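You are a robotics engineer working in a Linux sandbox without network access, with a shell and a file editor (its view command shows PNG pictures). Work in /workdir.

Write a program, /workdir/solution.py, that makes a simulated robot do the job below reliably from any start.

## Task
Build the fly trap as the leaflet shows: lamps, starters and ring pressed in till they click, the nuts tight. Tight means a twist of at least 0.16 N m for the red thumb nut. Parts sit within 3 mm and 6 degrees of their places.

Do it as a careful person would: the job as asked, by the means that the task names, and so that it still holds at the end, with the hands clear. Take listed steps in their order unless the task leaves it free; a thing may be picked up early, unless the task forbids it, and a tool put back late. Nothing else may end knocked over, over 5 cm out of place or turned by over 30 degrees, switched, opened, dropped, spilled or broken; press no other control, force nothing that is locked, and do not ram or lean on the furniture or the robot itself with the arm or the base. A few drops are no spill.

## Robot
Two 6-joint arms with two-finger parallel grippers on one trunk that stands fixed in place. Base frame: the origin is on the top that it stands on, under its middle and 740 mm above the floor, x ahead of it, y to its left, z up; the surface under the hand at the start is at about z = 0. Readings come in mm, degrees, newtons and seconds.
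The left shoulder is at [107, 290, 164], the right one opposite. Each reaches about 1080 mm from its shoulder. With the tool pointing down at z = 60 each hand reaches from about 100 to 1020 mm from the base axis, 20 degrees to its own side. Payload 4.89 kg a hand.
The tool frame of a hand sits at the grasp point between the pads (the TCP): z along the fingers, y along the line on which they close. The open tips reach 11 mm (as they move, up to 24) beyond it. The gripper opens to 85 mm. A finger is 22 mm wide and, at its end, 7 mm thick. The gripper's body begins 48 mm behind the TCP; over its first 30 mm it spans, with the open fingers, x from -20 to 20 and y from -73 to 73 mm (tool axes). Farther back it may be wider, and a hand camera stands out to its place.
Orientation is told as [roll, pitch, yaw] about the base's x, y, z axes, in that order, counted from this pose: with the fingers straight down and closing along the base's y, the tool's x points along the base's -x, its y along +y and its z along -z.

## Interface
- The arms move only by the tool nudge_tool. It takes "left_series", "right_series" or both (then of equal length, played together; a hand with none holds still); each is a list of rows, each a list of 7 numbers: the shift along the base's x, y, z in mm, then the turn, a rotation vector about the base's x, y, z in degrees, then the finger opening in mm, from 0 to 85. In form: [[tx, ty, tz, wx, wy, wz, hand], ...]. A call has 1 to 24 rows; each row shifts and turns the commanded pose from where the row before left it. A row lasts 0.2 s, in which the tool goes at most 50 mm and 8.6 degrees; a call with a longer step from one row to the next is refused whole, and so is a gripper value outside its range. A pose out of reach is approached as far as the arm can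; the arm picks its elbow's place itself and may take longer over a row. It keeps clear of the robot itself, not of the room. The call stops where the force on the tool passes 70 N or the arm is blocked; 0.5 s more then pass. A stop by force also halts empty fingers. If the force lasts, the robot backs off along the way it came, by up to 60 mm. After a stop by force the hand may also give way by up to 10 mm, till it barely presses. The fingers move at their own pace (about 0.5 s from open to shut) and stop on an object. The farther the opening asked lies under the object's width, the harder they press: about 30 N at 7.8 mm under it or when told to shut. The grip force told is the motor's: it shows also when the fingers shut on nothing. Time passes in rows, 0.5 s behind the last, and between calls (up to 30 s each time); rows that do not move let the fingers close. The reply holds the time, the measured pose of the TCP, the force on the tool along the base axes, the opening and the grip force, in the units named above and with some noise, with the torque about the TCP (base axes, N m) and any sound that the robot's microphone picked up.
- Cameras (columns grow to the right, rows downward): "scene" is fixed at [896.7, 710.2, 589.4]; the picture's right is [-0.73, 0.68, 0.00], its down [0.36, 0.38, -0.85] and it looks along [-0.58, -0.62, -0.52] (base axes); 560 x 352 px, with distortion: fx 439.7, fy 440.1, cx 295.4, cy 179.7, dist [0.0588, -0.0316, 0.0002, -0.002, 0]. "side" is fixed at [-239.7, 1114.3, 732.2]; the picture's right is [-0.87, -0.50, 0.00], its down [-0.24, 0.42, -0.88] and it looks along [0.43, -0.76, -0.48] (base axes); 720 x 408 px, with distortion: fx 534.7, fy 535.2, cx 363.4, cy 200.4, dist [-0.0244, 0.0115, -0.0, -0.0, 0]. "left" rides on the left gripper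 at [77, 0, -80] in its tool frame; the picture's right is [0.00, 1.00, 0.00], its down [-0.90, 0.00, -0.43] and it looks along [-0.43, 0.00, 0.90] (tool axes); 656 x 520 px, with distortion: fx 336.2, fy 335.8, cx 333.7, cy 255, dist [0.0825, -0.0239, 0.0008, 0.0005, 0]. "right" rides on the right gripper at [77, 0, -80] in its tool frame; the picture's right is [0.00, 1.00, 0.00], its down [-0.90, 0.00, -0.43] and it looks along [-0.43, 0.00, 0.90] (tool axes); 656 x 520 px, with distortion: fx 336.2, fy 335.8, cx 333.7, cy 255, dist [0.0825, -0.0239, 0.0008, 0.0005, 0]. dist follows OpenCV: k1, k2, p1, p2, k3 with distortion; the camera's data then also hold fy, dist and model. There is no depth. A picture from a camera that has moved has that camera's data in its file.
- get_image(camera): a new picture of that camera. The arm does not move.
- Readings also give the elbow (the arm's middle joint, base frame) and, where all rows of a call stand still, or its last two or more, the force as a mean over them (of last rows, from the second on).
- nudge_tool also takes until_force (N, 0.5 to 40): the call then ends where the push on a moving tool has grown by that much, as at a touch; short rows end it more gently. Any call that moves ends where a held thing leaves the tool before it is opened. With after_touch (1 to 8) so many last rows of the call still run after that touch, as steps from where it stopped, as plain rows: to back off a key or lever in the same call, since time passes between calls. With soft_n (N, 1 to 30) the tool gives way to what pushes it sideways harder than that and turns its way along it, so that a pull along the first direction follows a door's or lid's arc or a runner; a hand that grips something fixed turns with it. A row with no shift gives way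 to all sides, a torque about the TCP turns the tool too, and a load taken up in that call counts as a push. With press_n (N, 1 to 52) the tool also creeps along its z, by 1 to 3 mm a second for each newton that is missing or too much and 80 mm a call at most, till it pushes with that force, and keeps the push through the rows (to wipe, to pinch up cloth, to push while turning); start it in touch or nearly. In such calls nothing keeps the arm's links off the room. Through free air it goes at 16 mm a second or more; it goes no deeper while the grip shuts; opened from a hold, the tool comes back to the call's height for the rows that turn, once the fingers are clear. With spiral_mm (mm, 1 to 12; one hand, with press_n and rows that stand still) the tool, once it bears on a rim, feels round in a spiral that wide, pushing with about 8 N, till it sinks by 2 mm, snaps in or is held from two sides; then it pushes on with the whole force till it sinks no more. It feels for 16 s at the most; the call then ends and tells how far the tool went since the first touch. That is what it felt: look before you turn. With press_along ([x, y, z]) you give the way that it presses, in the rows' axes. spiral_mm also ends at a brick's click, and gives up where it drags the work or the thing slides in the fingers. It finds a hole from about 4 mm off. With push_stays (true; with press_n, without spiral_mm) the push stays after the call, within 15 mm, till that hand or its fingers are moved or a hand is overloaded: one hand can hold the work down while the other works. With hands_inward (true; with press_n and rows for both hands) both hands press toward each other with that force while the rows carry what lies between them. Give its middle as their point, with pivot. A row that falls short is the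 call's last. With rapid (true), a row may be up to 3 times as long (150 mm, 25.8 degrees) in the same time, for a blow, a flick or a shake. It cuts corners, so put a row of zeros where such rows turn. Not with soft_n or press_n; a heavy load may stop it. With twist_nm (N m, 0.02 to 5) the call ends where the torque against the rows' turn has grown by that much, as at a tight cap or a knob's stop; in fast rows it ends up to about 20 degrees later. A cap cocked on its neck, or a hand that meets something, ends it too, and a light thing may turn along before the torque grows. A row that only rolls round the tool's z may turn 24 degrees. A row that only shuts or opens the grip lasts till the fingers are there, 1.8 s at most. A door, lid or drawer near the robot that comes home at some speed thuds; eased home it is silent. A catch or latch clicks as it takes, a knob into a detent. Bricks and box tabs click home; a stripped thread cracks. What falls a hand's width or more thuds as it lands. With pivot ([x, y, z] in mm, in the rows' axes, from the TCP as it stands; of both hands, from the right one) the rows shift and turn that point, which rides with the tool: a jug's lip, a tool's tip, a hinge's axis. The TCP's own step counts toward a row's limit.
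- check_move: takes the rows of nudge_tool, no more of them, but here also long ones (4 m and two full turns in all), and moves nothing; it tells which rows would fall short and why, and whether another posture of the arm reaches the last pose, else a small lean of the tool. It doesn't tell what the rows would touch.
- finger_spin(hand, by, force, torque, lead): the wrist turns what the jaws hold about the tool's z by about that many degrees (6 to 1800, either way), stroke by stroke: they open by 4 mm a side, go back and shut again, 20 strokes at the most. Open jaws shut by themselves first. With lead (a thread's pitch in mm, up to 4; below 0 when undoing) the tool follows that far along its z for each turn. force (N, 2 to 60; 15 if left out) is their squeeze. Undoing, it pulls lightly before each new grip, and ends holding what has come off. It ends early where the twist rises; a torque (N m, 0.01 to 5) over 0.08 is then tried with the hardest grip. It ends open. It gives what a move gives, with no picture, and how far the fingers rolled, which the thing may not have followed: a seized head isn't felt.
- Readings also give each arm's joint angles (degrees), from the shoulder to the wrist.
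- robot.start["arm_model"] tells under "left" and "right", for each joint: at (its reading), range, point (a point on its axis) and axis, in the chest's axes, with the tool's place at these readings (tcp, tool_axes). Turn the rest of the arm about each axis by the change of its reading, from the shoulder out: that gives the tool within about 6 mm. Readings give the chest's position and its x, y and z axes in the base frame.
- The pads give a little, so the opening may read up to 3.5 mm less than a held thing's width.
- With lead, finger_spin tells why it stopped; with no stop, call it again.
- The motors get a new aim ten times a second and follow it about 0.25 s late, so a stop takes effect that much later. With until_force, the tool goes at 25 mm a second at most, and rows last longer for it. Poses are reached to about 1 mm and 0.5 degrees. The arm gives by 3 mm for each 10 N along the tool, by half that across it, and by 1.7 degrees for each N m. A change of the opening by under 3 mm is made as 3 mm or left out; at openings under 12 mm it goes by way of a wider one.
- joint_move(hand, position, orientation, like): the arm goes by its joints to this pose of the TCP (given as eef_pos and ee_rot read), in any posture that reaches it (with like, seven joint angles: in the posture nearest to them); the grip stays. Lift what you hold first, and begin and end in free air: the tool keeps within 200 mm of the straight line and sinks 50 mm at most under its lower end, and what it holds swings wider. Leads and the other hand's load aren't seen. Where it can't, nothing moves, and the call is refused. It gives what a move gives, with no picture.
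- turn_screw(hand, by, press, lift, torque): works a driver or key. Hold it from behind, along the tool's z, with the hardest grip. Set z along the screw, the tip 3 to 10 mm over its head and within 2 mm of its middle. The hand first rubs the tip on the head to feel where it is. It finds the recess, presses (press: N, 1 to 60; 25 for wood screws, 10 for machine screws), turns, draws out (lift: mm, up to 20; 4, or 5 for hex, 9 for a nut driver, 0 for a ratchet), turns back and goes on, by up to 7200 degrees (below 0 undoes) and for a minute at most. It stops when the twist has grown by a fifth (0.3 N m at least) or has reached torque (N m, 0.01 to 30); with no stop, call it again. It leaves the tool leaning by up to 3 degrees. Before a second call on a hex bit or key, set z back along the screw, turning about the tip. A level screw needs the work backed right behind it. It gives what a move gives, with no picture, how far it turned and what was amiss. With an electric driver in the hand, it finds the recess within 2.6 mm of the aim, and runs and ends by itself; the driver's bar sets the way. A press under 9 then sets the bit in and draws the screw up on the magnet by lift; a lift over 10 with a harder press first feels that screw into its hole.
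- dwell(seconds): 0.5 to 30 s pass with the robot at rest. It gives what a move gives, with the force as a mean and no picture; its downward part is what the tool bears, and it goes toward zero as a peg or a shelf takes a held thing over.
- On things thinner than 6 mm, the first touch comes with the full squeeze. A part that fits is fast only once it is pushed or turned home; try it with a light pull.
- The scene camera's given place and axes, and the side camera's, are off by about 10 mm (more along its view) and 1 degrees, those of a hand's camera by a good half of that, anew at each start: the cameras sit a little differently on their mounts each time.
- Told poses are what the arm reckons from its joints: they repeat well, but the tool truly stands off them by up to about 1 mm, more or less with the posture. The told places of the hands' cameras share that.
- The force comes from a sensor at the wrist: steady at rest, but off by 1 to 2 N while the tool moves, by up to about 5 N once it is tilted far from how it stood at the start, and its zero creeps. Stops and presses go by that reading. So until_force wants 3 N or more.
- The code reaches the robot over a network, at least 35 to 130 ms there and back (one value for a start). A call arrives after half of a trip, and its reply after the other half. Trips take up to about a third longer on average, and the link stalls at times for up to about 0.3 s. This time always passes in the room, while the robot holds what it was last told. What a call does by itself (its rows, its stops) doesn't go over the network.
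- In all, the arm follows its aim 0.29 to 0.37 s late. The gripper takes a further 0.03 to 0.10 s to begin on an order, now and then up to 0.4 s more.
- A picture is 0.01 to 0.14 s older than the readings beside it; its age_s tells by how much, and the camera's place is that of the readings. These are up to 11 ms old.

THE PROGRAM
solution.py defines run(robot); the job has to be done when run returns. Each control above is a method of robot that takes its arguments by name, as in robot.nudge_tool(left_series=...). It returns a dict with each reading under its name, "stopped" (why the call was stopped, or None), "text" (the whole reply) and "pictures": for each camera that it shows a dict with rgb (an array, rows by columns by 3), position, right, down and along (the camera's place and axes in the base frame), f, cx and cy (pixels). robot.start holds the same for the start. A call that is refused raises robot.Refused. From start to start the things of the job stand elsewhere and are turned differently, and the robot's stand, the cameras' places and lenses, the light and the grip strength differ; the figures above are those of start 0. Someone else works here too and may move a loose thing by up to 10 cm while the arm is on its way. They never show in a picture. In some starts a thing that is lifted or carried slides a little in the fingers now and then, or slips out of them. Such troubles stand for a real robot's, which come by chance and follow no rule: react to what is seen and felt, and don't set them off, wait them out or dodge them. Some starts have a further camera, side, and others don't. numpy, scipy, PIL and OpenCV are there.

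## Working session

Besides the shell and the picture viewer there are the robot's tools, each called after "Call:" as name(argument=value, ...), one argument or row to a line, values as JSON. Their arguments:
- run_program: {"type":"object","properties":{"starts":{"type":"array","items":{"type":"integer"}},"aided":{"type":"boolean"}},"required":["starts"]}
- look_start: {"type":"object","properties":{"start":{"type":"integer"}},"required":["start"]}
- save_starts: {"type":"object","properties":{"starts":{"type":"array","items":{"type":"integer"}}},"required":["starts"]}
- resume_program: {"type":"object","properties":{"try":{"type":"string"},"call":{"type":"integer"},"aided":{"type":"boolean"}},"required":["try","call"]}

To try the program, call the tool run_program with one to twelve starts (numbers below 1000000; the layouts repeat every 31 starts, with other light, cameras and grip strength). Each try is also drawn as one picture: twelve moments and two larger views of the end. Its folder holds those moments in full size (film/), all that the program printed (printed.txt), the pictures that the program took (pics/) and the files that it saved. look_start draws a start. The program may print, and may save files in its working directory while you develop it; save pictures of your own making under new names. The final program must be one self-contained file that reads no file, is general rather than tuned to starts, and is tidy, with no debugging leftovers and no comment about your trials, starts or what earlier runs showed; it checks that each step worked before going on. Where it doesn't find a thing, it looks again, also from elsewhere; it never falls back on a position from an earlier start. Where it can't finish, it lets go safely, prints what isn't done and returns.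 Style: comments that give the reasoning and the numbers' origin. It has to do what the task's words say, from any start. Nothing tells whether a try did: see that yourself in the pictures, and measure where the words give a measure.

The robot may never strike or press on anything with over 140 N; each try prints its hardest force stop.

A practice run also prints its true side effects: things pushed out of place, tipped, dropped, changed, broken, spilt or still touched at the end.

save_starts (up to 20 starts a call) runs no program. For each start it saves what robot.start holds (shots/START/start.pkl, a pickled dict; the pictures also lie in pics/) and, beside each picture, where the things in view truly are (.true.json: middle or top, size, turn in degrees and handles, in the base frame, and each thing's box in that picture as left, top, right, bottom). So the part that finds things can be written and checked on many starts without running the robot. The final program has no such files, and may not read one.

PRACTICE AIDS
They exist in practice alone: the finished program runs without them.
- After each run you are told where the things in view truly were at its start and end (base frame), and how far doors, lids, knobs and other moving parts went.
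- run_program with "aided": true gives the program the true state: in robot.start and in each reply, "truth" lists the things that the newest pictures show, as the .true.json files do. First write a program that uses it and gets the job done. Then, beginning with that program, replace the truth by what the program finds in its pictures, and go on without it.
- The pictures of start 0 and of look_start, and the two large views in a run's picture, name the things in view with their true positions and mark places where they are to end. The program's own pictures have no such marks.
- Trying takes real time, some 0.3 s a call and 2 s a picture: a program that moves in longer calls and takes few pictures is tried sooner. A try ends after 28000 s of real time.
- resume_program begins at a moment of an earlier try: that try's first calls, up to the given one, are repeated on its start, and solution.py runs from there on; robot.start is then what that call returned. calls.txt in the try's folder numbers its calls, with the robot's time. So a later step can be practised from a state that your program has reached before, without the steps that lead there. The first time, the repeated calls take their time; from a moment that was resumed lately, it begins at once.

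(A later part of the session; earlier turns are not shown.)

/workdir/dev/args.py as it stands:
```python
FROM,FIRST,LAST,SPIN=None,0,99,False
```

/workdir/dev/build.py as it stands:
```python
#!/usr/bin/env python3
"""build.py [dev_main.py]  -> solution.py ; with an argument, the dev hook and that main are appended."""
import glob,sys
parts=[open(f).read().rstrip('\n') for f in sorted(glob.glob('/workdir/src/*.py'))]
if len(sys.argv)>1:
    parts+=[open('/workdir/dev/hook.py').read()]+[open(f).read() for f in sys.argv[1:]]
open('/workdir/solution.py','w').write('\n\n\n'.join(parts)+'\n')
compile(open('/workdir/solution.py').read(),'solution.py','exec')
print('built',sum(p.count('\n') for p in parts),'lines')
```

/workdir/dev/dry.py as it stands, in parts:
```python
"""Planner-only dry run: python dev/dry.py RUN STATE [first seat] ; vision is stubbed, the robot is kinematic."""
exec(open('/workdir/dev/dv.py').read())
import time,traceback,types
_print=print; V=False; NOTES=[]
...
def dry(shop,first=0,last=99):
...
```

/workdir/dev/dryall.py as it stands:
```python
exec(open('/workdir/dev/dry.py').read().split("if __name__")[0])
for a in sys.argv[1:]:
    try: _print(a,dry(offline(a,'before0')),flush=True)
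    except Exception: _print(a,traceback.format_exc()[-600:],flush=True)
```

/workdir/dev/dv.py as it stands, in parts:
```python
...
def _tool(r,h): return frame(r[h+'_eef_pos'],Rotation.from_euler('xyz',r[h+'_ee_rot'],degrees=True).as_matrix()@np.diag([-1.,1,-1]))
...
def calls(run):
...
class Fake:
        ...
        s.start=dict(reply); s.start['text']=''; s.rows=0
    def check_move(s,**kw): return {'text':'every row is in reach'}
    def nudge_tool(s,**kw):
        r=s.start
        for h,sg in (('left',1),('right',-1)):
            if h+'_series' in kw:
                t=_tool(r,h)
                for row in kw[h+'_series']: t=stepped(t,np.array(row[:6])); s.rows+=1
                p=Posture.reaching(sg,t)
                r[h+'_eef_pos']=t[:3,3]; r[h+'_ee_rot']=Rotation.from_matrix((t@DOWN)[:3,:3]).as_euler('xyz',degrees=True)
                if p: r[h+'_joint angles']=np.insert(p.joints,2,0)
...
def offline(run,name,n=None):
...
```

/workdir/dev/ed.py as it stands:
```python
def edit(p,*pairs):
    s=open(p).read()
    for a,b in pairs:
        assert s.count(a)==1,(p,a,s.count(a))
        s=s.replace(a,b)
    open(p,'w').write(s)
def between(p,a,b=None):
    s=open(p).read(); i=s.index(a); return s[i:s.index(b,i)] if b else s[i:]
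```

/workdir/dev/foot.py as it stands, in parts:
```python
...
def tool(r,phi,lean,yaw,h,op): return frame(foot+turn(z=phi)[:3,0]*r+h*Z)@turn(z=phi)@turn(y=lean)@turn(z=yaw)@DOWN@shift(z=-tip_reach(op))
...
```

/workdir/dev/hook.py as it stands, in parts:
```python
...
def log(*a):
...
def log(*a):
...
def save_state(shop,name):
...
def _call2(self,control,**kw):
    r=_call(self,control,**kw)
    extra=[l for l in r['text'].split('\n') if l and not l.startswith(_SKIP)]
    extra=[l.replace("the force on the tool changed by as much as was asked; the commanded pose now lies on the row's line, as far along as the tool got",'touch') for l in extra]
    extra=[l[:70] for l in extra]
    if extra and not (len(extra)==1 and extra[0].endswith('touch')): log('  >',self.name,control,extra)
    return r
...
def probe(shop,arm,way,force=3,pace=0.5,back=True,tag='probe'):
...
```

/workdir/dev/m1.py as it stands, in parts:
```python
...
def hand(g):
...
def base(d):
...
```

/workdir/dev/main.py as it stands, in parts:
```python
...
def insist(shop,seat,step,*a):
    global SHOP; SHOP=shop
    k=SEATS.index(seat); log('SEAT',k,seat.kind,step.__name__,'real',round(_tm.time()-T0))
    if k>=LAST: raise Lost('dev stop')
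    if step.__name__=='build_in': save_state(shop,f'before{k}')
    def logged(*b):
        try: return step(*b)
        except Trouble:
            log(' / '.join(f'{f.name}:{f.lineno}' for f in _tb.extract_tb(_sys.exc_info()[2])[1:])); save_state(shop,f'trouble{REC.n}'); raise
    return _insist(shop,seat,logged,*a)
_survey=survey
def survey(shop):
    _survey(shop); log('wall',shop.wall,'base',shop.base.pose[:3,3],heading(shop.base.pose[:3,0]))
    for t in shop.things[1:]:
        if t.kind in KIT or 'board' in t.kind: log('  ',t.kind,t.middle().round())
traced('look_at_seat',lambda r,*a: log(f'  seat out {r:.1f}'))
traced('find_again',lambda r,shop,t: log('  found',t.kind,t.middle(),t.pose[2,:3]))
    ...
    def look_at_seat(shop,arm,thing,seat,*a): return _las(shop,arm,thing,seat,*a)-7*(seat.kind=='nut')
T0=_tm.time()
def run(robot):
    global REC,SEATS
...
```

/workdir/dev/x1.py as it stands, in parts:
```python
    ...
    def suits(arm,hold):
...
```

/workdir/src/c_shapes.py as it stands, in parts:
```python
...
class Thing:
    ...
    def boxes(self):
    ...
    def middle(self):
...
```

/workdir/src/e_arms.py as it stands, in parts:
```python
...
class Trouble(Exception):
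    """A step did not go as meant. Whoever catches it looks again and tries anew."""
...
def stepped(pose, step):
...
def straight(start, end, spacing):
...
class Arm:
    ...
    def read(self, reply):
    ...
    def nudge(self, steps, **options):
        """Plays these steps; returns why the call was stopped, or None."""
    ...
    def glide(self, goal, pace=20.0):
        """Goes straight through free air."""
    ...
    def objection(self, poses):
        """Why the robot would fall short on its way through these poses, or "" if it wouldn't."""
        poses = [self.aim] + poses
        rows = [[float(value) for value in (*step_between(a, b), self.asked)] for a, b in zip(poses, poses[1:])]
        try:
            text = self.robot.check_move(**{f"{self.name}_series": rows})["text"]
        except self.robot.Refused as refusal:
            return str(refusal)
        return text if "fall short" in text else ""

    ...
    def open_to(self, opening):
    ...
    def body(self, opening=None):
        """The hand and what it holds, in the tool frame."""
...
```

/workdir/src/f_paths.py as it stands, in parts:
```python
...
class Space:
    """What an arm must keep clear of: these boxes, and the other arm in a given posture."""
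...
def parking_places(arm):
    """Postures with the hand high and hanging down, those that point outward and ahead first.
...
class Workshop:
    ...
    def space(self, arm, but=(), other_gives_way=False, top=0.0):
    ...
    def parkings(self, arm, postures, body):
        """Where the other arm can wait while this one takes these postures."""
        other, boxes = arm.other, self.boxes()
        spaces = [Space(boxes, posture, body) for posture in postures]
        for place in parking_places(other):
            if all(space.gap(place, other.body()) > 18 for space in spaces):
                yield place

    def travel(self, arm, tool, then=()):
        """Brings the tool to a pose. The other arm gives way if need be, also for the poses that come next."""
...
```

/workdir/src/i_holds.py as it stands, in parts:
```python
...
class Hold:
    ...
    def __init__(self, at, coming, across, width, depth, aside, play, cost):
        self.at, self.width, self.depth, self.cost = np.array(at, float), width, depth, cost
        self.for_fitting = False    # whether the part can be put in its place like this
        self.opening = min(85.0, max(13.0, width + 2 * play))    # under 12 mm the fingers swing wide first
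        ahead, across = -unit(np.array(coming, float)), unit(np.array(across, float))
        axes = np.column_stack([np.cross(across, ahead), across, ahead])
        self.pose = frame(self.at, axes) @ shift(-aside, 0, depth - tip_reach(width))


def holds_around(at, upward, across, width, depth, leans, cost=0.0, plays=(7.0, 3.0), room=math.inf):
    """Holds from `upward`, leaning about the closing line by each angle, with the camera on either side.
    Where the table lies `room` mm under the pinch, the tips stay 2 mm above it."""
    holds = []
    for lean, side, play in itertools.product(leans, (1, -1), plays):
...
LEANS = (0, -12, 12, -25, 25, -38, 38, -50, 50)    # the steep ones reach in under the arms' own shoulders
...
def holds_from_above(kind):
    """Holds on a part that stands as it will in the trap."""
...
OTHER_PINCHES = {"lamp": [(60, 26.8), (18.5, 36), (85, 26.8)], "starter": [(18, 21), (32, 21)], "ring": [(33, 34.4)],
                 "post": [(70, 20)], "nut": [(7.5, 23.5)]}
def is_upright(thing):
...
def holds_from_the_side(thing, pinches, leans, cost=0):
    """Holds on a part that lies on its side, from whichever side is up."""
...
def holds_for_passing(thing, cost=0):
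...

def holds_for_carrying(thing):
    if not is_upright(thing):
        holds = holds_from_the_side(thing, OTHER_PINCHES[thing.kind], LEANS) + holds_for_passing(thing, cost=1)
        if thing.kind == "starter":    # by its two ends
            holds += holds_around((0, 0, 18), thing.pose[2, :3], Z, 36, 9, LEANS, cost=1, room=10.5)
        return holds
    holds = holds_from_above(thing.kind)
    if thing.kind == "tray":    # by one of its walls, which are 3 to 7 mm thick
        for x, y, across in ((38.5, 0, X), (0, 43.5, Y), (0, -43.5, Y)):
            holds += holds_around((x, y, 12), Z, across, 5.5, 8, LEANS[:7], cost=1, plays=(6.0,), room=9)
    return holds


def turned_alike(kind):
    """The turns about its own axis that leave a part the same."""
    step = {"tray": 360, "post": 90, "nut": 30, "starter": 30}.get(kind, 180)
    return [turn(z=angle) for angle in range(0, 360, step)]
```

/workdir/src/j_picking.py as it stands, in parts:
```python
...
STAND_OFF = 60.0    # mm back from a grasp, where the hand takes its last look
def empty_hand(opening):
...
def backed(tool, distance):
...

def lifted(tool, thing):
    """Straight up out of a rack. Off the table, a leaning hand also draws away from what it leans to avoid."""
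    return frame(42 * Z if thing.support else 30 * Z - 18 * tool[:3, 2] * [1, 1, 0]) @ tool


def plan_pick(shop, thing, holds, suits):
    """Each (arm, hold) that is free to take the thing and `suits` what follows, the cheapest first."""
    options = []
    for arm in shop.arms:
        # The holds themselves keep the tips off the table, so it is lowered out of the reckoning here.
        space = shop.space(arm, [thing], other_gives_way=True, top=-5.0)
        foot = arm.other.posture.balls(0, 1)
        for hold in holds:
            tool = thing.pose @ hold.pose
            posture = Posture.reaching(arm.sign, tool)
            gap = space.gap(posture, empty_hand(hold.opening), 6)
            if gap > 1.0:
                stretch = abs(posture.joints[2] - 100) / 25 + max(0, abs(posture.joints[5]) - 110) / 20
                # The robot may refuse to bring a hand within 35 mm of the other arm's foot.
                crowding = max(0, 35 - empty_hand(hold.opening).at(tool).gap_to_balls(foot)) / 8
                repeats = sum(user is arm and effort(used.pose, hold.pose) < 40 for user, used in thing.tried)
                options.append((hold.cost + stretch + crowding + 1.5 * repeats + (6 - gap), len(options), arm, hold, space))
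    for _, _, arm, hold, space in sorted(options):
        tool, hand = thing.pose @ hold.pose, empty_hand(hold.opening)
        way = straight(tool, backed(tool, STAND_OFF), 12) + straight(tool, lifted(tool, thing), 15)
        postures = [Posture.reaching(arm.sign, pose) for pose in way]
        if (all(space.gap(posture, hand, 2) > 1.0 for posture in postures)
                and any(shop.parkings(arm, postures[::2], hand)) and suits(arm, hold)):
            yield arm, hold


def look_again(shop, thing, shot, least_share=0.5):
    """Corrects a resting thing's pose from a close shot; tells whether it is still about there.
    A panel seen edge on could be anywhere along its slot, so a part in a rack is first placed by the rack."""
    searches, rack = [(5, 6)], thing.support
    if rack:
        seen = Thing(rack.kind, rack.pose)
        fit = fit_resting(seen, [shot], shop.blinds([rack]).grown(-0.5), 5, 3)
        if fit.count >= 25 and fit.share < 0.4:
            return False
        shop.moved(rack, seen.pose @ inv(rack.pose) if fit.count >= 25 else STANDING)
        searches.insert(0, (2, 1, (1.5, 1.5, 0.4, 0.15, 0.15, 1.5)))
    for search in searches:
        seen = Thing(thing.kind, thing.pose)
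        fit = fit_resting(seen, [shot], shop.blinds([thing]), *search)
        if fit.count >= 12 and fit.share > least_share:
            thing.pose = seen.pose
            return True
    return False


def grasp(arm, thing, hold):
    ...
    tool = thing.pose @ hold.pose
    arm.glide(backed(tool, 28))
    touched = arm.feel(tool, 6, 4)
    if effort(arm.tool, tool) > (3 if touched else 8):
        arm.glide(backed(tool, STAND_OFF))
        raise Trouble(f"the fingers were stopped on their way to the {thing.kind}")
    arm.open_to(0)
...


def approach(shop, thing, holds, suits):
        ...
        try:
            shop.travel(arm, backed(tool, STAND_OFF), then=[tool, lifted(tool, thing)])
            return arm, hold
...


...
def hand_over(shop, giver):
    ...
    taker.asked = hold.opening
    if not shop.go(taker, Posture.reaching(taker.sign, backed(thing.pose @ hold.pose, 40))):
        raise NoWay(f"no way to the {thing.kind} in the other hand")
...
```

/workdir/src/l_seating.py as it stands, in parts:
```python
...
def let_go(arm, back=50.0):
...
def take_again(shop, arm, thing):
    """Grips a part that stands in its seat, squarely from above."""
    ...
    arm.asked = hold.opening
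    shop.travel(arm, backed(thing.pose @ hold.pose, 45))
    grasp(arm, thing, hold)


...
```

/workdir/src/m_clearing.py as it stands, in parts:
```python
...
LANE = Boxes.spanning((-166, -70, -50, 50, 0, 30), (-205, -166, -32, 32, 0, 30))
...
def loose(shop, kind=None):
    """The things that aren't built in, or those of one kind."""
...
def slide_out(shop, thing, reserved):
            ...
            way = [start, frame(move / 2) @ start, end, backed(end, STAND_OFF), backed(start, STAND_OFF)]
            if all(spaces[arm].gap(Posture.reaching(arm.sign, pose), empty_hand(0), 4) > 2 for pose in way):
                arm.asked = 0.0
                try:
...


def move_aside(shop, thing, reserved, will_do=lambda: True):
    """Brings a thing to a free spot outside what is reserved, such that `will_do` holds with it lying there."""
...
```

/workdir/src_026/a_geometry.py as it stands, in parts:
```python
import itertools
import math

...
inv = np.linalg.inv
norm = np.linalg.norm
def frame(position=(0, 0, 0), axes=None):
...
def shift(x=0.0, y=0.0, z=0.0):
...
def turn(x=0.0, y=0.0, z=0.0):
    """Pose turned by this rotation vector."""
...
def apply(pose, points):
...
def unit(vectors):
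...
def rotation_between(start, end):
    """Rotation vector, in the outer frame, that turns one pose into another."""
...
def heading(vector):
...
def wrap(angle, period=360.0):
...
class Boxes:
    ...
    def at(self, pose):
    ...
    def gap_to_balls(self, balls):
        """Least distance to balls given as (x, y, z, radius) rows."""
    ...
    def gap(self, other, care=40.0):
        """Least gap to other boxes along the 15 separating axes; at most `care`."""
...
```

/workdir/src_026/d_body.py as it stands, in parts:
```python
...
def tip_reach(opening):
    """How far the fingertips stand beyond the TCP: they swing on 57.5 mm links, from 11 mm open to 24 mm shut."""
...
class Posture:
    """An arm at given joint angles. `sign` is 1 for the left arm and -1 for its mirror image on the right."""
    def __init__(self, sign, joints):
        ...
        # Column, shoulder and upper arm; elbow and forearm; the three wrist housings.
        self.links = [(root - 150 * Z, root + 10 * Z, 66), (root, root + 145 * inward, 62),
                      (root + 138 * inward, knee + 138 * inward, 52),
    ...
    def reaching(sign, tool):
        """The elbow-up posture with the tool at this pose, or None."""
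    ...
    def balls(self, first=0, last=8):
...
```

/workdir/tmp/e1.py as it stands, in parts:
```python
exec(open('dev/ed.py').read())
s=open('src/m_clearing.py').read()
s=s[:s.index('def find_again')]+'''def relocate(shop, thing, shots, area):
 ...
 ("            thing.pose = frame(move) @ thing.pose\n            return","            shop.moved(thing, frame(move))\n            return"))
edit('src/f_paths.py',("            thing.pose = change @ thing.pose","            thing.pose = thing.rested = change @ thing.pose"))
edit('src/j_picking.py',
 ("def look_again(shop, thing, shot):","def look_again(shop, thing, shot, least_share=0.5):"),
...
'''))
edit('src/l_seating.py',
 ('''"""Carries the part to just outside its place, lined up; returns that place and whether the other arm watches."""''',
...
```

```bash
cd /workdir
python - <<'E'
exec(open('dev/ed.py').read())
edit('src/e_arms.py',('''        poses = [self.aim] + poses
        rows = [[''','''        if not self.held and abs(self.opening - self.asked) > 5:    # it reckons with the fingers as they stand
            self.open_to(self.asked)
        poses = [self.aim] + poses
        rows = [['''))
edit('src/j_picking.py',('''def lifted(tool, thing):''','''def foot_room(tool, opening):
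    """How far the hand stays from the axes of the arms' feet. The robot refuses to go under some 88 to 100 mm."""
    axes = np.array([(60, y, z, 0) for y in (420, -420) for z in (0, 20, 40, 60)])
    return empty_hand(opening).at(tool).gap_to_balls(axes)


def lifted(tool, thing):'''),
('''        foot = arm.other.posture.balls(0, 1)
''',''),
('''            if gap > 1.0:
                stretch''','''            if gap > 1.0 and foot_room(tool, hold.opening) > 88:
                stretch'''),
('''                # The robot may refuse to bring a hand within 35 mm of the other arm's foot.
                crowding = max(0, 35 - empty_hand(hold.opening).at(tool).gap_to_balls(foot)) / 8
''','''                crowding = max(0, 100 - foot_room(tool, hold.opening)) / 1.5
'''))
edit('src/m_clearing.py',('''            if all(spaces[arm].gap(Posture.reaching(arm.sign, pose), empty_hand(0), 4) > 2 for pose in way):
''','''            if all(foot_room(pose, 0) > 92 and spaces[arm].gap(Posture.reaching(arm.sign, pose), empty_hand(0), 4) > 2
                   for pose in way):
'''))
edit('src/i_holds.py',('''def holds_for_carrying(thing):
    if not is_upright(thing):
        holds = holds_from_the_side(thing, OTHER_PINCHES[thing.kind], LEANS) + holds_for_passing(thing, cost=1)
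        if thing.kind == "starter":    # by its two ends
            holds += holds_around((0, 0, 18), thing.pose[2, :3], Z, 36, 9, LEANS, cost=1, room=10.5)
        return holds
    holds = holds_from_above(thing.kind)
''','''def drawn_back(holds, upward):
    """The moderately leaning holds, 6 mm farther back along the table, for a part that lies close to an arm's foot."""
    shorter = []
    for hold in map(copy.copy, holds):
        back = upward * (hold.pose[:3, 2] @ upward) - hold.pose[:3, 2]
        if 0.3 < norm(back) < 0.7:
            hold.pose, hold.cost, hold.for_fitting = frame(6 * unit(back)) @ hold.pose, hold.cost + 1.5, False
            shorter.append(hold)
    return shorter


def holds_for_carrying(thing):
    if not is_upright(thing):
        holds = holds_from_the_side(thing, OTHER_PINCHES[thing.kind], LEANS) + holds_for_passing(thing, cost=1)
        if thing.kind == "starter":    # by its two ends
            holds += holds_around((0, 0, 18), thing.pose[2, :3], Z, 36, 9, LEANS, cost=1, room=10.5)
        return holds + drawn_back(holds, thing.pose[2, :3])
    holds = holds_from_above(thing.kind)
    if thing.kind == "nut":
        holds += drawn_back(holds, Z)
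'''))
edit('src/a_geometry.py',('import itertools\n','import copy\nimport itertools\n'))
edit('dev/dv.py',("""    def check_move(s,**kw): return {'text':'every row is in reach'}
""","""    def check_move(s,**kw):
        for h in ('left','right'):
            if h+'_series' in kw:
                t=_tool(s.start,h)
                for row in kw[h+'_series']:
                    t=stepped(t,np.array(row[:6]))
                    if foot_room(t,s.start[h+'_opening'])<94: return {'text':"would fall short: robot's body"}
        return {'text':'every row is in reach'}
"""))
E
grep -n "for_fitting" src/*.py; ls runs/028_start11/*.pkl runs/026_start11/state*; cat dev/rand.py
```

```text
src/i_holds.py:11:        self.for_fitting = False    # whether the part can be put in its place like this
src/i_holds.py:62:        hold.for_fitting = True
src/i_holds.py:102:            hold.pose, hold.cost, hold.for_fitting = frame(6 * unit(back)) @ hold.pose, hold.cost + 1.5, False
src/n_job.py:75:    return arm.held.kind == seat.kind and arm.hold.for_fitting and bool(
src/n_job.py:89:    if not arm.hold.for_fitting:
runs/026_start11/state_before0.pkl
runs/026_start11/state_before1.pkl
runs/026_start11/state_before10.pkl
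runs/026_start11/state_before11.pkl
runs/026_start11/state_before12.pkl
runs/026_start11/state_before13.pkl
runs/026_start11/state_before14.pkl
runs/026_start11/state_before15.pkl
runs/026_start11/state_before16.pkl
runs/026_start11/state_before17.pkl
runs/026_start11/state_before18.pkl
runs/026_start11/state_before19.pkl
runs/026_start11/state_before2.pkl
runs/026_start11/state_before3.pkl
runs/026_start11/state_before4.pkl
runs/026_start11/state_before5.pkl
runs/026_start11/state_before6.pkl
runs/026_start11/state_before7.pkl
runs/026_start11/state_before8.pkl
runs/026_start11/state_before9.pkl
runs/026_start11/state_trouble1005.pkl
runs/026_start11/state_trouble1089.pkl
runs/026_start11/state_trouble1166.pkl
runs/026_start11/state_trouble326.pkl
runs/026_start11/state_trouble364.pkl
runs/026_start11/state_trouble406.pkl
runs/026_start11/state_trouble448.pkl
runs/026_start11/state_trouble464.pkl
runs/026_start11/state_trouble495.pkl
runs/026_start11/state_trouble837.pkl
runs/026_start11/state_trouble857.pkl
runs/026_start11/state_trouble894.pkl
runs/028_start11/calls.pkl
runs/028_start11/shots.pkl
runs/028_start11/state_before0.pkl
"""random-layout planner test: python dev/rand.py seed0 seed1"""
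exec(open('/workdir/dev/dry.py').read().split("if __name__")[0])
STATES=[r.split('/')[-2] for r in sorted(glob.glob('/workdir/runs/024*/state_before0.pkl'))]
def layout(seed):
    g=np.random.default_rng(seed); shop=offline(STATES[seed%len(STATES)],'before0')
    small=[t for k in ('tray','lamp','starter','nut','ring') for t in loose(shop,k)]
    for t in small: shop.things.remove(t)
    cols=np.vstack([a.posture.balls(0,1) for a in shop.arms]); by=shop.base.pose[1,3]
    for t in small:
        side=-1 if t.kind in('tray','nut') else 1
        while True:
            x=g.normal(230,130) if g.random()<0.75 else g.uniform(20,680); y=by+side*g.normal(280,170)
            m=t.middle(); pose=shift(x,y)@turn(z=g.uniform(0,360))@shift(-m[0],-m[1])@t.pose; b=t.shape.boxes.at(pose)
            if 10<x<690 and not (abs(y)>400 and x<160) and b.gap(sum((o.boxes() for o in shop.things[1:]),MAST),19)>15 and b.gap_to_balls(cols)>15 and shop.wall+60<y<shop.wall+1240 and b.gap(sum((o.boxes() for o in shop.things),MAST),9)>1 and b.gap_to_balls(cols)>4: break
        t.pose=t.rested=pose; shop.things.append(t)
    return shop
_lu=label_up
def label_up(shop,t):
    global LABEL
    want=not hasattr(t,'seen'); n=[0]; t.seen=1; keep=t.pose
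    _lu(shop,t); t.pose=keep if not want else t.pose
if __name__=='__main__':
    for seed in range(int(sys.argv[1]),int(sys.argv[2])):
        try:
            r=dry(layout(seed)); _print(seed,r[:3],[n for n in r[3] if not n.startswith('moved') and 'moved first' not in n],sum('moved first' in n for n in r[3]),flush=True)
        except Exception: _print(seed,traceback.format_exc()[-600:],flush=True)
```

```bash
cd /workdir && python - <<'E'
exec(open('dev/ed.py').read())
old=between('src/i_holds.py','def holds_for_carrying','def turned_alike')
edit('src/i_holds.py',(old,'''def holds_for_carrying(thing):
    upward = thing.pose[2, :3]
    if is_upright(thing):
        holds = holds_from_above(thing.kind)
    else:
        holds = holds_from_the_side(thing, OTHER_PINCHES[thing.kind], LEANS) + holds_for_passing(thing, cost=1)
        if thing.kind == "starter":    # by its two ends
            holds += holds_around((0, 0, 18), upward, Z, 36, 9, LEANS, cost=1, room=10.5)
    if thing.kind == "tray":    # by one of its walls, which are 3 to 7 mm thick
        for x, y, across in ((38.5, 0, X), (0, 43.5, Y), (0, -43.5, Y)):
            holds += holds_around((x, y, 12), Z, across, 5.5, 8, LEANS[:7], cost=1, plays=(6.0,), room=9)
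    return holds + drawn_back(holds, upward) if thing.kind in ("nut", "starter") else holds


'''))
E
cat > dev/feet.py <<'E'
"""parts close to the feet: can they be carried away? python dev/feet.py"""
exec(open('/workdir/dev/dry.py').read().split("if __name__")[0])
g=np.random.default_rng(int(sys.argv[1])); res={}
for n in range(int(sys.argv[2])):
    shop=offline('028_start11','before0'); kind=('starter','nut','ring')[n%3]; sy=-1 if kind=='nut' else 1
    t=loose(shop,kind)[0]
    for o in loose(shop):
        if o is not t and o.kind in ('starter','nut','ring'): shop.things.remove(o)
    r=g.uniform(104,125)+4*(kind=='ring'); az=g.uniform(-90,50); yaw=g.uniform(0,360); m=t.middle()
    t.pose=t.rested=shift(60+r*math.cos(math.radians(az)),sy*(420+r*math.sin(math.radians(az))))@turn(z=yaw)@shift(-m[0],-m[1])@t.pose
    t0=time.time(); NOTES.clear()
    try: move_aside(shop,t,LANE.at(shop.base.pose)); ok=NOTES[-1][:6]
    except Trouble as e: ok='FAIL'
    _print(kind,round(r),'az',round(az),'rel',round(abs(wrap(heading(t.pose[:3,2]*[1,sy,1])-az,180))),ok,[(a.name,round(h.cost,1),h.width) for a,h in t.tried],round(time.time()-t0),flush=True)
E
timeout 560 python dev/feet.py 0 18 > tmp/f0.txt & timeout 560 python dev/feet.py 1 18 > tmp/f1.txt; wait; cat tmp/f0.txt tmp/f1.txt | sort
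```

```text
nut 104 az 24 rel 66 moved  [('right', 4.7, 23.5)] 0
nut 105 az 0 rel 68 moved  [('left', 3.6, 23.5)] 1
nut 106 az 27 rel 71 moved  [('right', 4.7, 23.5)] 0
nut 107 az 25 rel 32 moved  [('right', 4.2, 23.5)] 4
nut 107 az 4 rel 2 moved  [('left', 3.6, 23.5)] 1
nut 110 az -22 rel 32 moved  [('left', 2.1, 23.5)] 1
nut 111 az 20 rel 71 moved  [('right', 4.7, 23.5)] 1
nut 112 az -10 rel 13 moved  [('left', 3.6, 23.5)] 1
nut 115 az -74 rel 32 moved  [('left', 2.1, 23.5)] 1
nut 118 az -36 rel 74 moved  [('left', 2.1, 23.5)] 1
nut 122 az -85 rel 59 moved  [('left', 2.1, 23.5)] 1
nut 124 az -46 rel 73 moved  [('left', 2.1, 23.5)] 1
ring 112 az 31 rel 45 moved  [('left', 4.2, 10)] 0
ring 113 az 33 rel 11 moved  [('left', 3.2, 34.4)] 0
ring 118 az -71 rel 83 moved  [('right', 3.0, 10)] 1
ring 120 az -43 rel 65 moved  [('right', 3.0, 10)] 0
ring 120 az -54 rel 57 moved  [('right', 2.1, 34.4)] 1
ring 121 az -36 rel 36 pushed [] 9
ring 121 az 12 rel 65 moved  [('left', 4.2, 34.4)] 0
ring 123 az -16 rel 69 moved  [('right', 3.0, 10)] 1
ring 124 az -4 rel 25 pushed [] 11
ring 125 az -33 rel 68 moved  [('right', 3.0, 10)] 2
ring 125 az -63 rel 53 moved  [('right', 2.1, 34.4)] 2
ring 128 az 11 rel 64 moved  [('left', 4.2, 34.4)] 0
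starter 105 az -16 rel 82 FAIL [] 10
starter 105 az 15 rel 19 moved  [('left', 5.7, 36)] 0
starter 108 az -53 rel 76 moved  [('right', 4.6, 21)] 1
starter 110 az -31 rel 2 moved  [('right', 8.2, 21)] 3
starter 110 az -68 rel 17 moved  [('right', 4.6, 21)] 0
starter 114 az 35 rel 22 moved  [('left', 5.2, 21)] 0
starter 115 az -18 rel 10 pushed [] 14
starter 115 az 43 rel 31 moved  [('left', 5.2, 36)] 0
starter 117 az -52 rel 33 moved  [('right', 3.1, 21)] 2
starter 123 az -58 rel 63 moved  [('right', 2.1, 21)] 1
starter 124 az 24 rel 57 moved  [('right', 4.6, 36)] 1
starter 125 az 6 rel 69 moved  [('left', 5.2, 36)] 1
```

```bash
cd /workdir && python - <<'E'
exec(open('dev/ed.py').read())
edit('dev/main.py',("""    if step.__name__=='build_in': save_state(shop,f'before{k}')
""","""    if step.__name__=='build_in': save_state(shop,f'before{k}')
    if SPIN=='check' and seat.kind=='ring':
        for nut in [t for t in shop.things if t.kind=='nut'][:4]:
            try:
                arm=min(shop.arms,key=lambda a:norm(a.tool[:3,3]-nut.pose[:3,3])); nut.pose=frame(nut.pose[:3,3])@turn(z=heading(arm.tool[:3,1]))
                take_again(shop,arm,nut); arm.held=None; t0=arm.tool
                for _ in range(8):
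                    arm.nudge([[0,0,0,0,0,-2],[0]*6,[0]*6]); log('   twist',round(rotation_between(t0,arm.tool)[2],1),arm.torque[2],arm.opening)
                    if abs(arm.torque[2])>0.24: break
                let_go(arm)
            except Trouble as e: log('check failed',e)
"""),("""    if extra""","""    if extra""") if 0 else ("T0=_tm.time()\n","T0=_tm.time()\n"))
edit('dev/hook.py',("""    if extra and not""","""    if control=='finger_spin': extra+=[r.get('fingers rolled'),self.torque[2],self.tool[2,3]]
    if extra and not"""),("extra[0].endswith('touch')","str(extra[0]).endswith('touch')"))
E
echo "FROM,FIRST,LAST,SPIN=None,0,99,'check'" > dev/args.py; python dev/build.py dev/args.py dev/main.py; (timeout 500 python dev/dryall.py 026_start11 026_start2 2>&1 | tail -5 | cut -c1-600); rm -rf src_030; cp -r src src_030
```

```text
built 2531 lines
026_start11 (False, 182, 245, ['moved lamp from [193. -39.] to [239.  73.]', "starter: the starter can't be got out from where it lies", "starter: the starter can't be got out from where it lies", "starter: the starter can't be got out from where it lies", "starter: the starter can't be got out from where it lies", "starter: the starter can't be got out from where it lies", "starter: the starter can't be got out from where it lies", "starter: the starter can't be got out from where it lies", "starter: the starter can't be got out from where it lies", "starter: the starter can't be got out from
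026_start2 (True, 17, 541, ['moved ring from [202. 465.] to [225. 565.]', 'ring: the ring had to be moved first'])
```

```bash
cd /workdir && cat > tmp/t11.py <<'E'
exec(open('/workdir/dev/dry.py').read().split("if __name__")[0])
shop=offline('026_start11','before4'); t=loose(shop,'starter')[0]; _print(t.middle(),heading(t.pose[:3,2]))
R=[]
for arm in shop.arms:
    sp=shop.space(arm,[t],other_gives_way=True,top=-5.)
    for h in holds_for_carrying(t):
        tool=t.pose@h.pose; P=Posture.reaching(arm.sign,tool)
        if P is None: continue
        R.append((round(foot_room(tool,h.opening),1),round(sp.gap(P,empty_hand(h.opening),6),1),arm.name,h.width,h.opening,round(h.cost,1),h.at[2],tool[:3,2].round(2),round(foot_room(lifted(tool,t),h.width),1)))
for r in sorted(R,key=lambda r:-r[0])[:22]: _print(r)
_print([ (a.name,round(h.cost,1)) for a,h in plan_pick(shop,t,holds_for_carrying(t),lambda a,h:True)])
import pickle
C=calls('/workdir/runs/026_start11')
for n in range(456,466):
    name,kw,q=C[n]
    if 'right_eef_pos' in q: tl=_tool(q,'right'); _print(n,name,tl[:3,3],tl[:3,2],q['right_opening'],round(foot_room(tl,q['right_opening']),1),[l for l in q['text'].split('\n') if 'reach' in l])
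E
python tmp/t11.py
```

```text
[156.05 370.92  10.46] 81.68057246260483
(np.float64(98.0), np.float64(-12.2), 'left', 36, 50.0, 5.7, np.float64(18.0), array([-0.61,  0.09, -0.79]), np.float64(107.9))
(np.float64(98.0), np.float64(-12.8), 'left', 36, 50.0, 5.7, np.float64(18.0), array([-0.61,  0.09, -0.79]), np.float64(107.9))
(np.float64(98.0), np.float64(3.3), 'right', 36, 50.0, 5.7, np.float64(18.0), array([-0.61,  0.09, -0.79]), np.float64(107.9))
(np.float64(98.0), np.float64(-12.8), 'right', 36, 50.0, 5.7, np.float64(18.0), array([-0.61,  0.09, -0.79]), np.float64(107.9))
(np.float64(97.3), np.float64(-12.2), 'left', 36, 42.0, 8.2, np.float64(18.0), array([-0.61,  0.09, -0.79]), np.float64(107.9))
(np.float64(97.3), np.float64(-12.8), 'left', 36, 42.0, 8.2, np.float64(18.0), array([-0.61,  0.09, -0.79]), np.float64(107.9))
(np.float64(97.3), np.float64(3.3), 'right', 36, 42.0, 8.2, np.float64(18.0), array([-0.61,  0.09, -0.79]), np.float64(107.9))
(np.float64(97.3), np.float64(-12.8), 'right', 36, 42.0, 8.2, np.float64(18.0), array([-0.61,  0.09, -0.79]), np.float64(107.9))
(np.float64(97.0), np.float64(1.0), 'right', 36, 50.0, 4.6, np.float64(18.0), array([-0.42,  0.06, -0.91]), np.float64(103.4))
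(np.float64(96.6), np.float64(1.0), 'right', 36, 42.0, 7.1, np.float64(18.0), array([-0.42,  0.06, -0.91]), np.float64(103.4))
(np.float64(94.4), np.float64(-20.8), 'right', 36, 50.0, 4.6, np.float64(18.0), array([-0.42,  0.06, -0.91]), np.float64(103.4))
(np.float64(94.4), np.float64(-20.8), 'right', 36, 42.0, 7.1, np.float64(18.0), array([-0.42,  0.06, -0.91]), np.float64(103.4))
(np.float64(92.8), np.float64(-31.6), 'left', 36, 50.0, 5.2, np.float64(18.0), array([-0.76,  0.11, -0.64]), np.float64(105.2))
(np.float64(92.8), np.float64(-31.6), 'left', 36, 50.0, 5.2, np.float64(18.0), array([-0.76,  0.11, -0.64]), np.float64(105.2))
(np.float64(92.8), np.float64(-31.6), 'right', 36, 50.0, 5.2, np.float64(18.0), array([-0.76,  0.11, -0.64]), np.float64(105.2))
(np.float64(92.8), np.float64(-31.6), 'right', 36, 50.0, 5.2, np.float64(18.0), array([-0.76,  0.11, -0.64]), np.float64(105.2))
(np.float64(92.0), np.float64(-18.5), 'left', 36, 50.0, 4.2, np.float64(18.0), array([-0.61,  0.09, -0.79]), np.float64(101.9))
(np.float64(92.0), np.float64(-9.6), 'left', 36, 50.0, 4.2, np.float64(18.0), array([-0.61,  0.09, -0.79]), np.float64(101.9))
(np.float64(92.0), np.float64(4.6), 'right', 36, 50.0, 4.2, np.float64(18.0), array([-0.61,  0.09, -0.79]), np.float64(101.9))
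(np.float64(92.0), np.float64(-9.6), 'right', 36, 50.0, 4.2, np.float64(18.0), array([-0.61,  0.09, -0.79]), np.float64(101.9))
(np.float64(91.8), np.float64(-31.6), 'left', 36, 42.0, 7.7, np.float64(18.0), array([-0.76,  0.11, -0.64]), np.float64(105.2))
(np.float64(91.8), np.float64(-31.6), 'left', 36, 42.0, 7.7, np.float64(18.0), array([-0.76,  0.11, -0.64]), np.float64(105.2))
[]
457 nudge_tool [187.5 349.4 239.7] [-0.41  0.35 -0.85] 50.4 207.5 []
458 nudge_tool [207.8 373.2  71.9] [-0.61  0.04 -0.79] 50.4 128.9 []
459 nudge_tool [207.9 373.2  71.9] [-0.61  0.04 -0.79] 50.4 129.0 []
461 nudge_tool [186.9 373.3  46.4] [-0.61  0.04 -0.79] 50.4 108.4 []
462 nudge_tool [168.8 374.5  25. ] [-0.61  0.04 -0.79] 50.4 90.3 []
463 nudge_tool [169.2 374.4  25.4] [-0.61  0.04 -0.79] 36.0 89.7 []
464 nudge_tool [169.3 374.4  38.2] [-0.61  0.04 -0.79] 36.0 89.9 ["right hand out of reach, approached as far as the arm can: row 4 (row 4: the arm would meet the robot's body; short by 5.0 mm and 0.0 degrees)"]
```

```bash
cd /workdir && cat >> tmp/t11.py <<'E'
arm=shop.right; sp=shop.space(arm,[t],other_gives_way=True,top=-5.)
for h in holds_for_carrying(t):
    tool=t.pose@h.pose; P=Posture.reaching(arm.sign,tool); hand=empty_hand(h.opening)
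    if P is None or foot_room(tool,h.opening)<88 or sp.gap(P,hand,6)<=1: continue
    way = straight(tool, backed(tool, STAND_OFF), 12) + straight(tool, lifted(tool, t), 15)
    Ps=[Posture.reaching(arm.sign,p) for p in way]
    _print(h.cost,h.opening,[round(sp.gap(p,hand,20),1).item() if p else None for p in Ps], len(list(shop.parkings(arm,[p for p in Ps[::2] if p],hand))))
    _print([(o.kind,round(hand.at(way[5]).gap(o.boxes())),round(o.boxes().gap_to_balls(Ps[5].balls(1))-8)) for o in shop.things if hand.at(way[5]).gap(o.boxes())<20 or o.boxes().gap_to_balls(Ps[5].balls(1))<30])
E
python tmp/t11.py | tail -12
```

```text
3.0833333333333335 50.0 [7.0, 2.7, -1.5, -5.7, -5.9, -5.9, -5.9, 7.0, 4.4, 1.9, -0.1] 0
[('post', -6, 58)]
5.583333333333334 42.0 [6.4, 2.7, -1.5, -5.7, -5.9, -5.9, -5.9, 6.4, 4.4, 1.9, -0.1] 0
[('post', -6, 58)]
4.166666666666666 50.0 [4.6, 9.1, 7.7, 7.8, 6.6, 0.4, -4.1, 4.6, 8.3, 10.6, 14.2] 0
[('post', 0, 13)]
6.666666666666666 42.0 [4.6, 9.1, 7.7, 7.8, 6.6, 0.4, -4.1, 4.6, 8.3, 10.6, 14.2] 0
[('post', 0, 13)]
5.666666666666666 50.0 [3.3, 3.8, 2.8, 3.7, 0.6, -5.6, -8.8, 3.3, 6.9, 9.3, 13.3] 0
[('post', 20, 26), ('post', -6, 11)]
8.166666666666666 42.0 [3.3, 3.8, 2.8, 3.7, 0.6, -5.6, -8.8, 3.3, 6.9, 9.3, 13.3] 0
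[('post', 20, 26), ('post', -6, 11)]
```

```bash
cd /workdir && python - <<'E'
exec(open('dev/ed.py').read())
old=between('src/j_picking.py','    for _, _, arm, hold, space in sorted(options):','def look_again')
edit('src/j_picking.py',(old,'''    for _, _, arm, hold, space in sorted(options):
        tool, hand = thing.pose @ hold.pose, empty_hand(hold.opening)
        # The hand comes in along its fingers or, where that is barred, the way that it will leave.
        for hold.way_in in (-Z, unit(apply(inv(tool), lifted(tool, thing)[:3, 3]))):
            way = straight(tool, hold.tool(thing, STAND_OFF), 12) + straight(tool, lifted(tool, thing), 15)
            postures = [Posture.reaching(arm.sign, pose) for pose in way]
            if all(space.gap(posture, hand, 2) > 1.0 for posture in postures):
                if any(shop.parkings(arm, postures[::2], hand)) and suits(arm, hold):
                    yield arm, hold
                break


'''),
('    arm.glide(backed(tool, 28))\n','    arm.glide(hold.tool(thing, 28))\n'),
('''        arm.glide(backed(tool, STAND_OFF))
        raise Trouble(f"the fingers were stopped''','''        arm.glide(hold.tool(thing, STAND_OFF))
        raise Trouble(f"the fingers were stopped'''),
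('''        arm.glide(backed(tool, STAND_OFF))
        raise Trouble(f"the fingers did not''','''        arm.glide(hold.tool(thing, STAND_OFF))
        raise Trouble(f"the fingers did not'''),
('shop.travel(arm, backed(tool, STAND_OFF), then=[tool, lifted(tool, thing)])','shop.travel(arm, hold.tool(thing, STAND_OFF), then=[tool, lifted(tool, thing)])'),
('backed(thing.pose @ hold.pose, 40)','hold.tool(thing, 40)'))
edit('src/l_seating.py',('backed(thing.pose @ hold.pose, 45)','hold.tool(thing, 45)'))
edit('src/i_holds.py',('''        self.pose = frame(self.at, axes) @ shift(-aside, 0, depth - tip_reach(width))
''','''        self.pose = frame(self.at, axes) @ shift(-aside, 0, depth - tip_reach(width))
        self.way_in = -Z            # where the hand comes from, in the tool frame

    def tool(self, thing, before=0.0):
        """The tool's pose on this thing, or so many mm before it gets there."""
        return thing.pose @ self.pose @ frame(before * self.way_in)
'''))
import re
for f in ('src/j_picking.py','src/l_seating.py'):
    s=open(f).read(); s=s.replace('thing.pose @ hold.pose','hold.tool(thing)'); open(f,'w').write(s)
edit('src/d_body.py',('(root, root + 145 * inward, 62)','(root + 40 * inward, root + 145 * inward, 62)'))
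edit('src/f_paths.py',('''        """Where the other arm can wait while this one takes these postures."""
        other, boxes = arm.other, self.boxes()
        spaces = [Space(boxes, posture, body) for posture in postures]
        for place in parking_places(other):
            if all(space.gap(place, other.body()) > 18 for space in spaces):
                yield place
''','''        """Where the other arm can wait while this one takes these postures; the tight places come last."""
        other, boxes, tight = arm.other, self.boxes(), []
        spaces = [Space(boxes, posture, body) for posture in postures]
        for place in parking_places(other):
            gaps = list(itertools.takewhile(lambda gap: gap > 5, (space.gap(place, other.body()) for space in spaces)))
            if len(gaps) == len(spaces) and min(gaps) > 18:
                yield place
            elif len(gaps) == len(spaces):
                tight.append(place)
        yield from tight
'''))
E
grep -n "hold.tool" src/*.py | wc -l; (timeout 500 python dev/dryall.py 026_start11 2>&1 | tail -5 | cut -c1-600) & timeout 500 python dev/feet.py 0 18 > tmp/f0.txt; wait; timeout 200 python dev/feet.py 1 18 >> tmp/f0.txt; grep -v moved tmp/f0.txt
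```

```text
14
026_start11 (True, 27, 642, ['moved lamp from [193. -39.] to [239.  73.]', 'moved starter from [159. 388.] to [128. 242.]', 'starter: the starter had to be moved first'])
```

```bash
cd /workdir && python dev/build.py dev/args.py dev/main.py; rm -rf src_030; cp -r src src_030; du -sh runs; df -h /workdir | tail -1
```

```text
built 2543 lines
3.9G	runs
/dev/vda        252G  5.4G   76G   7% /
```

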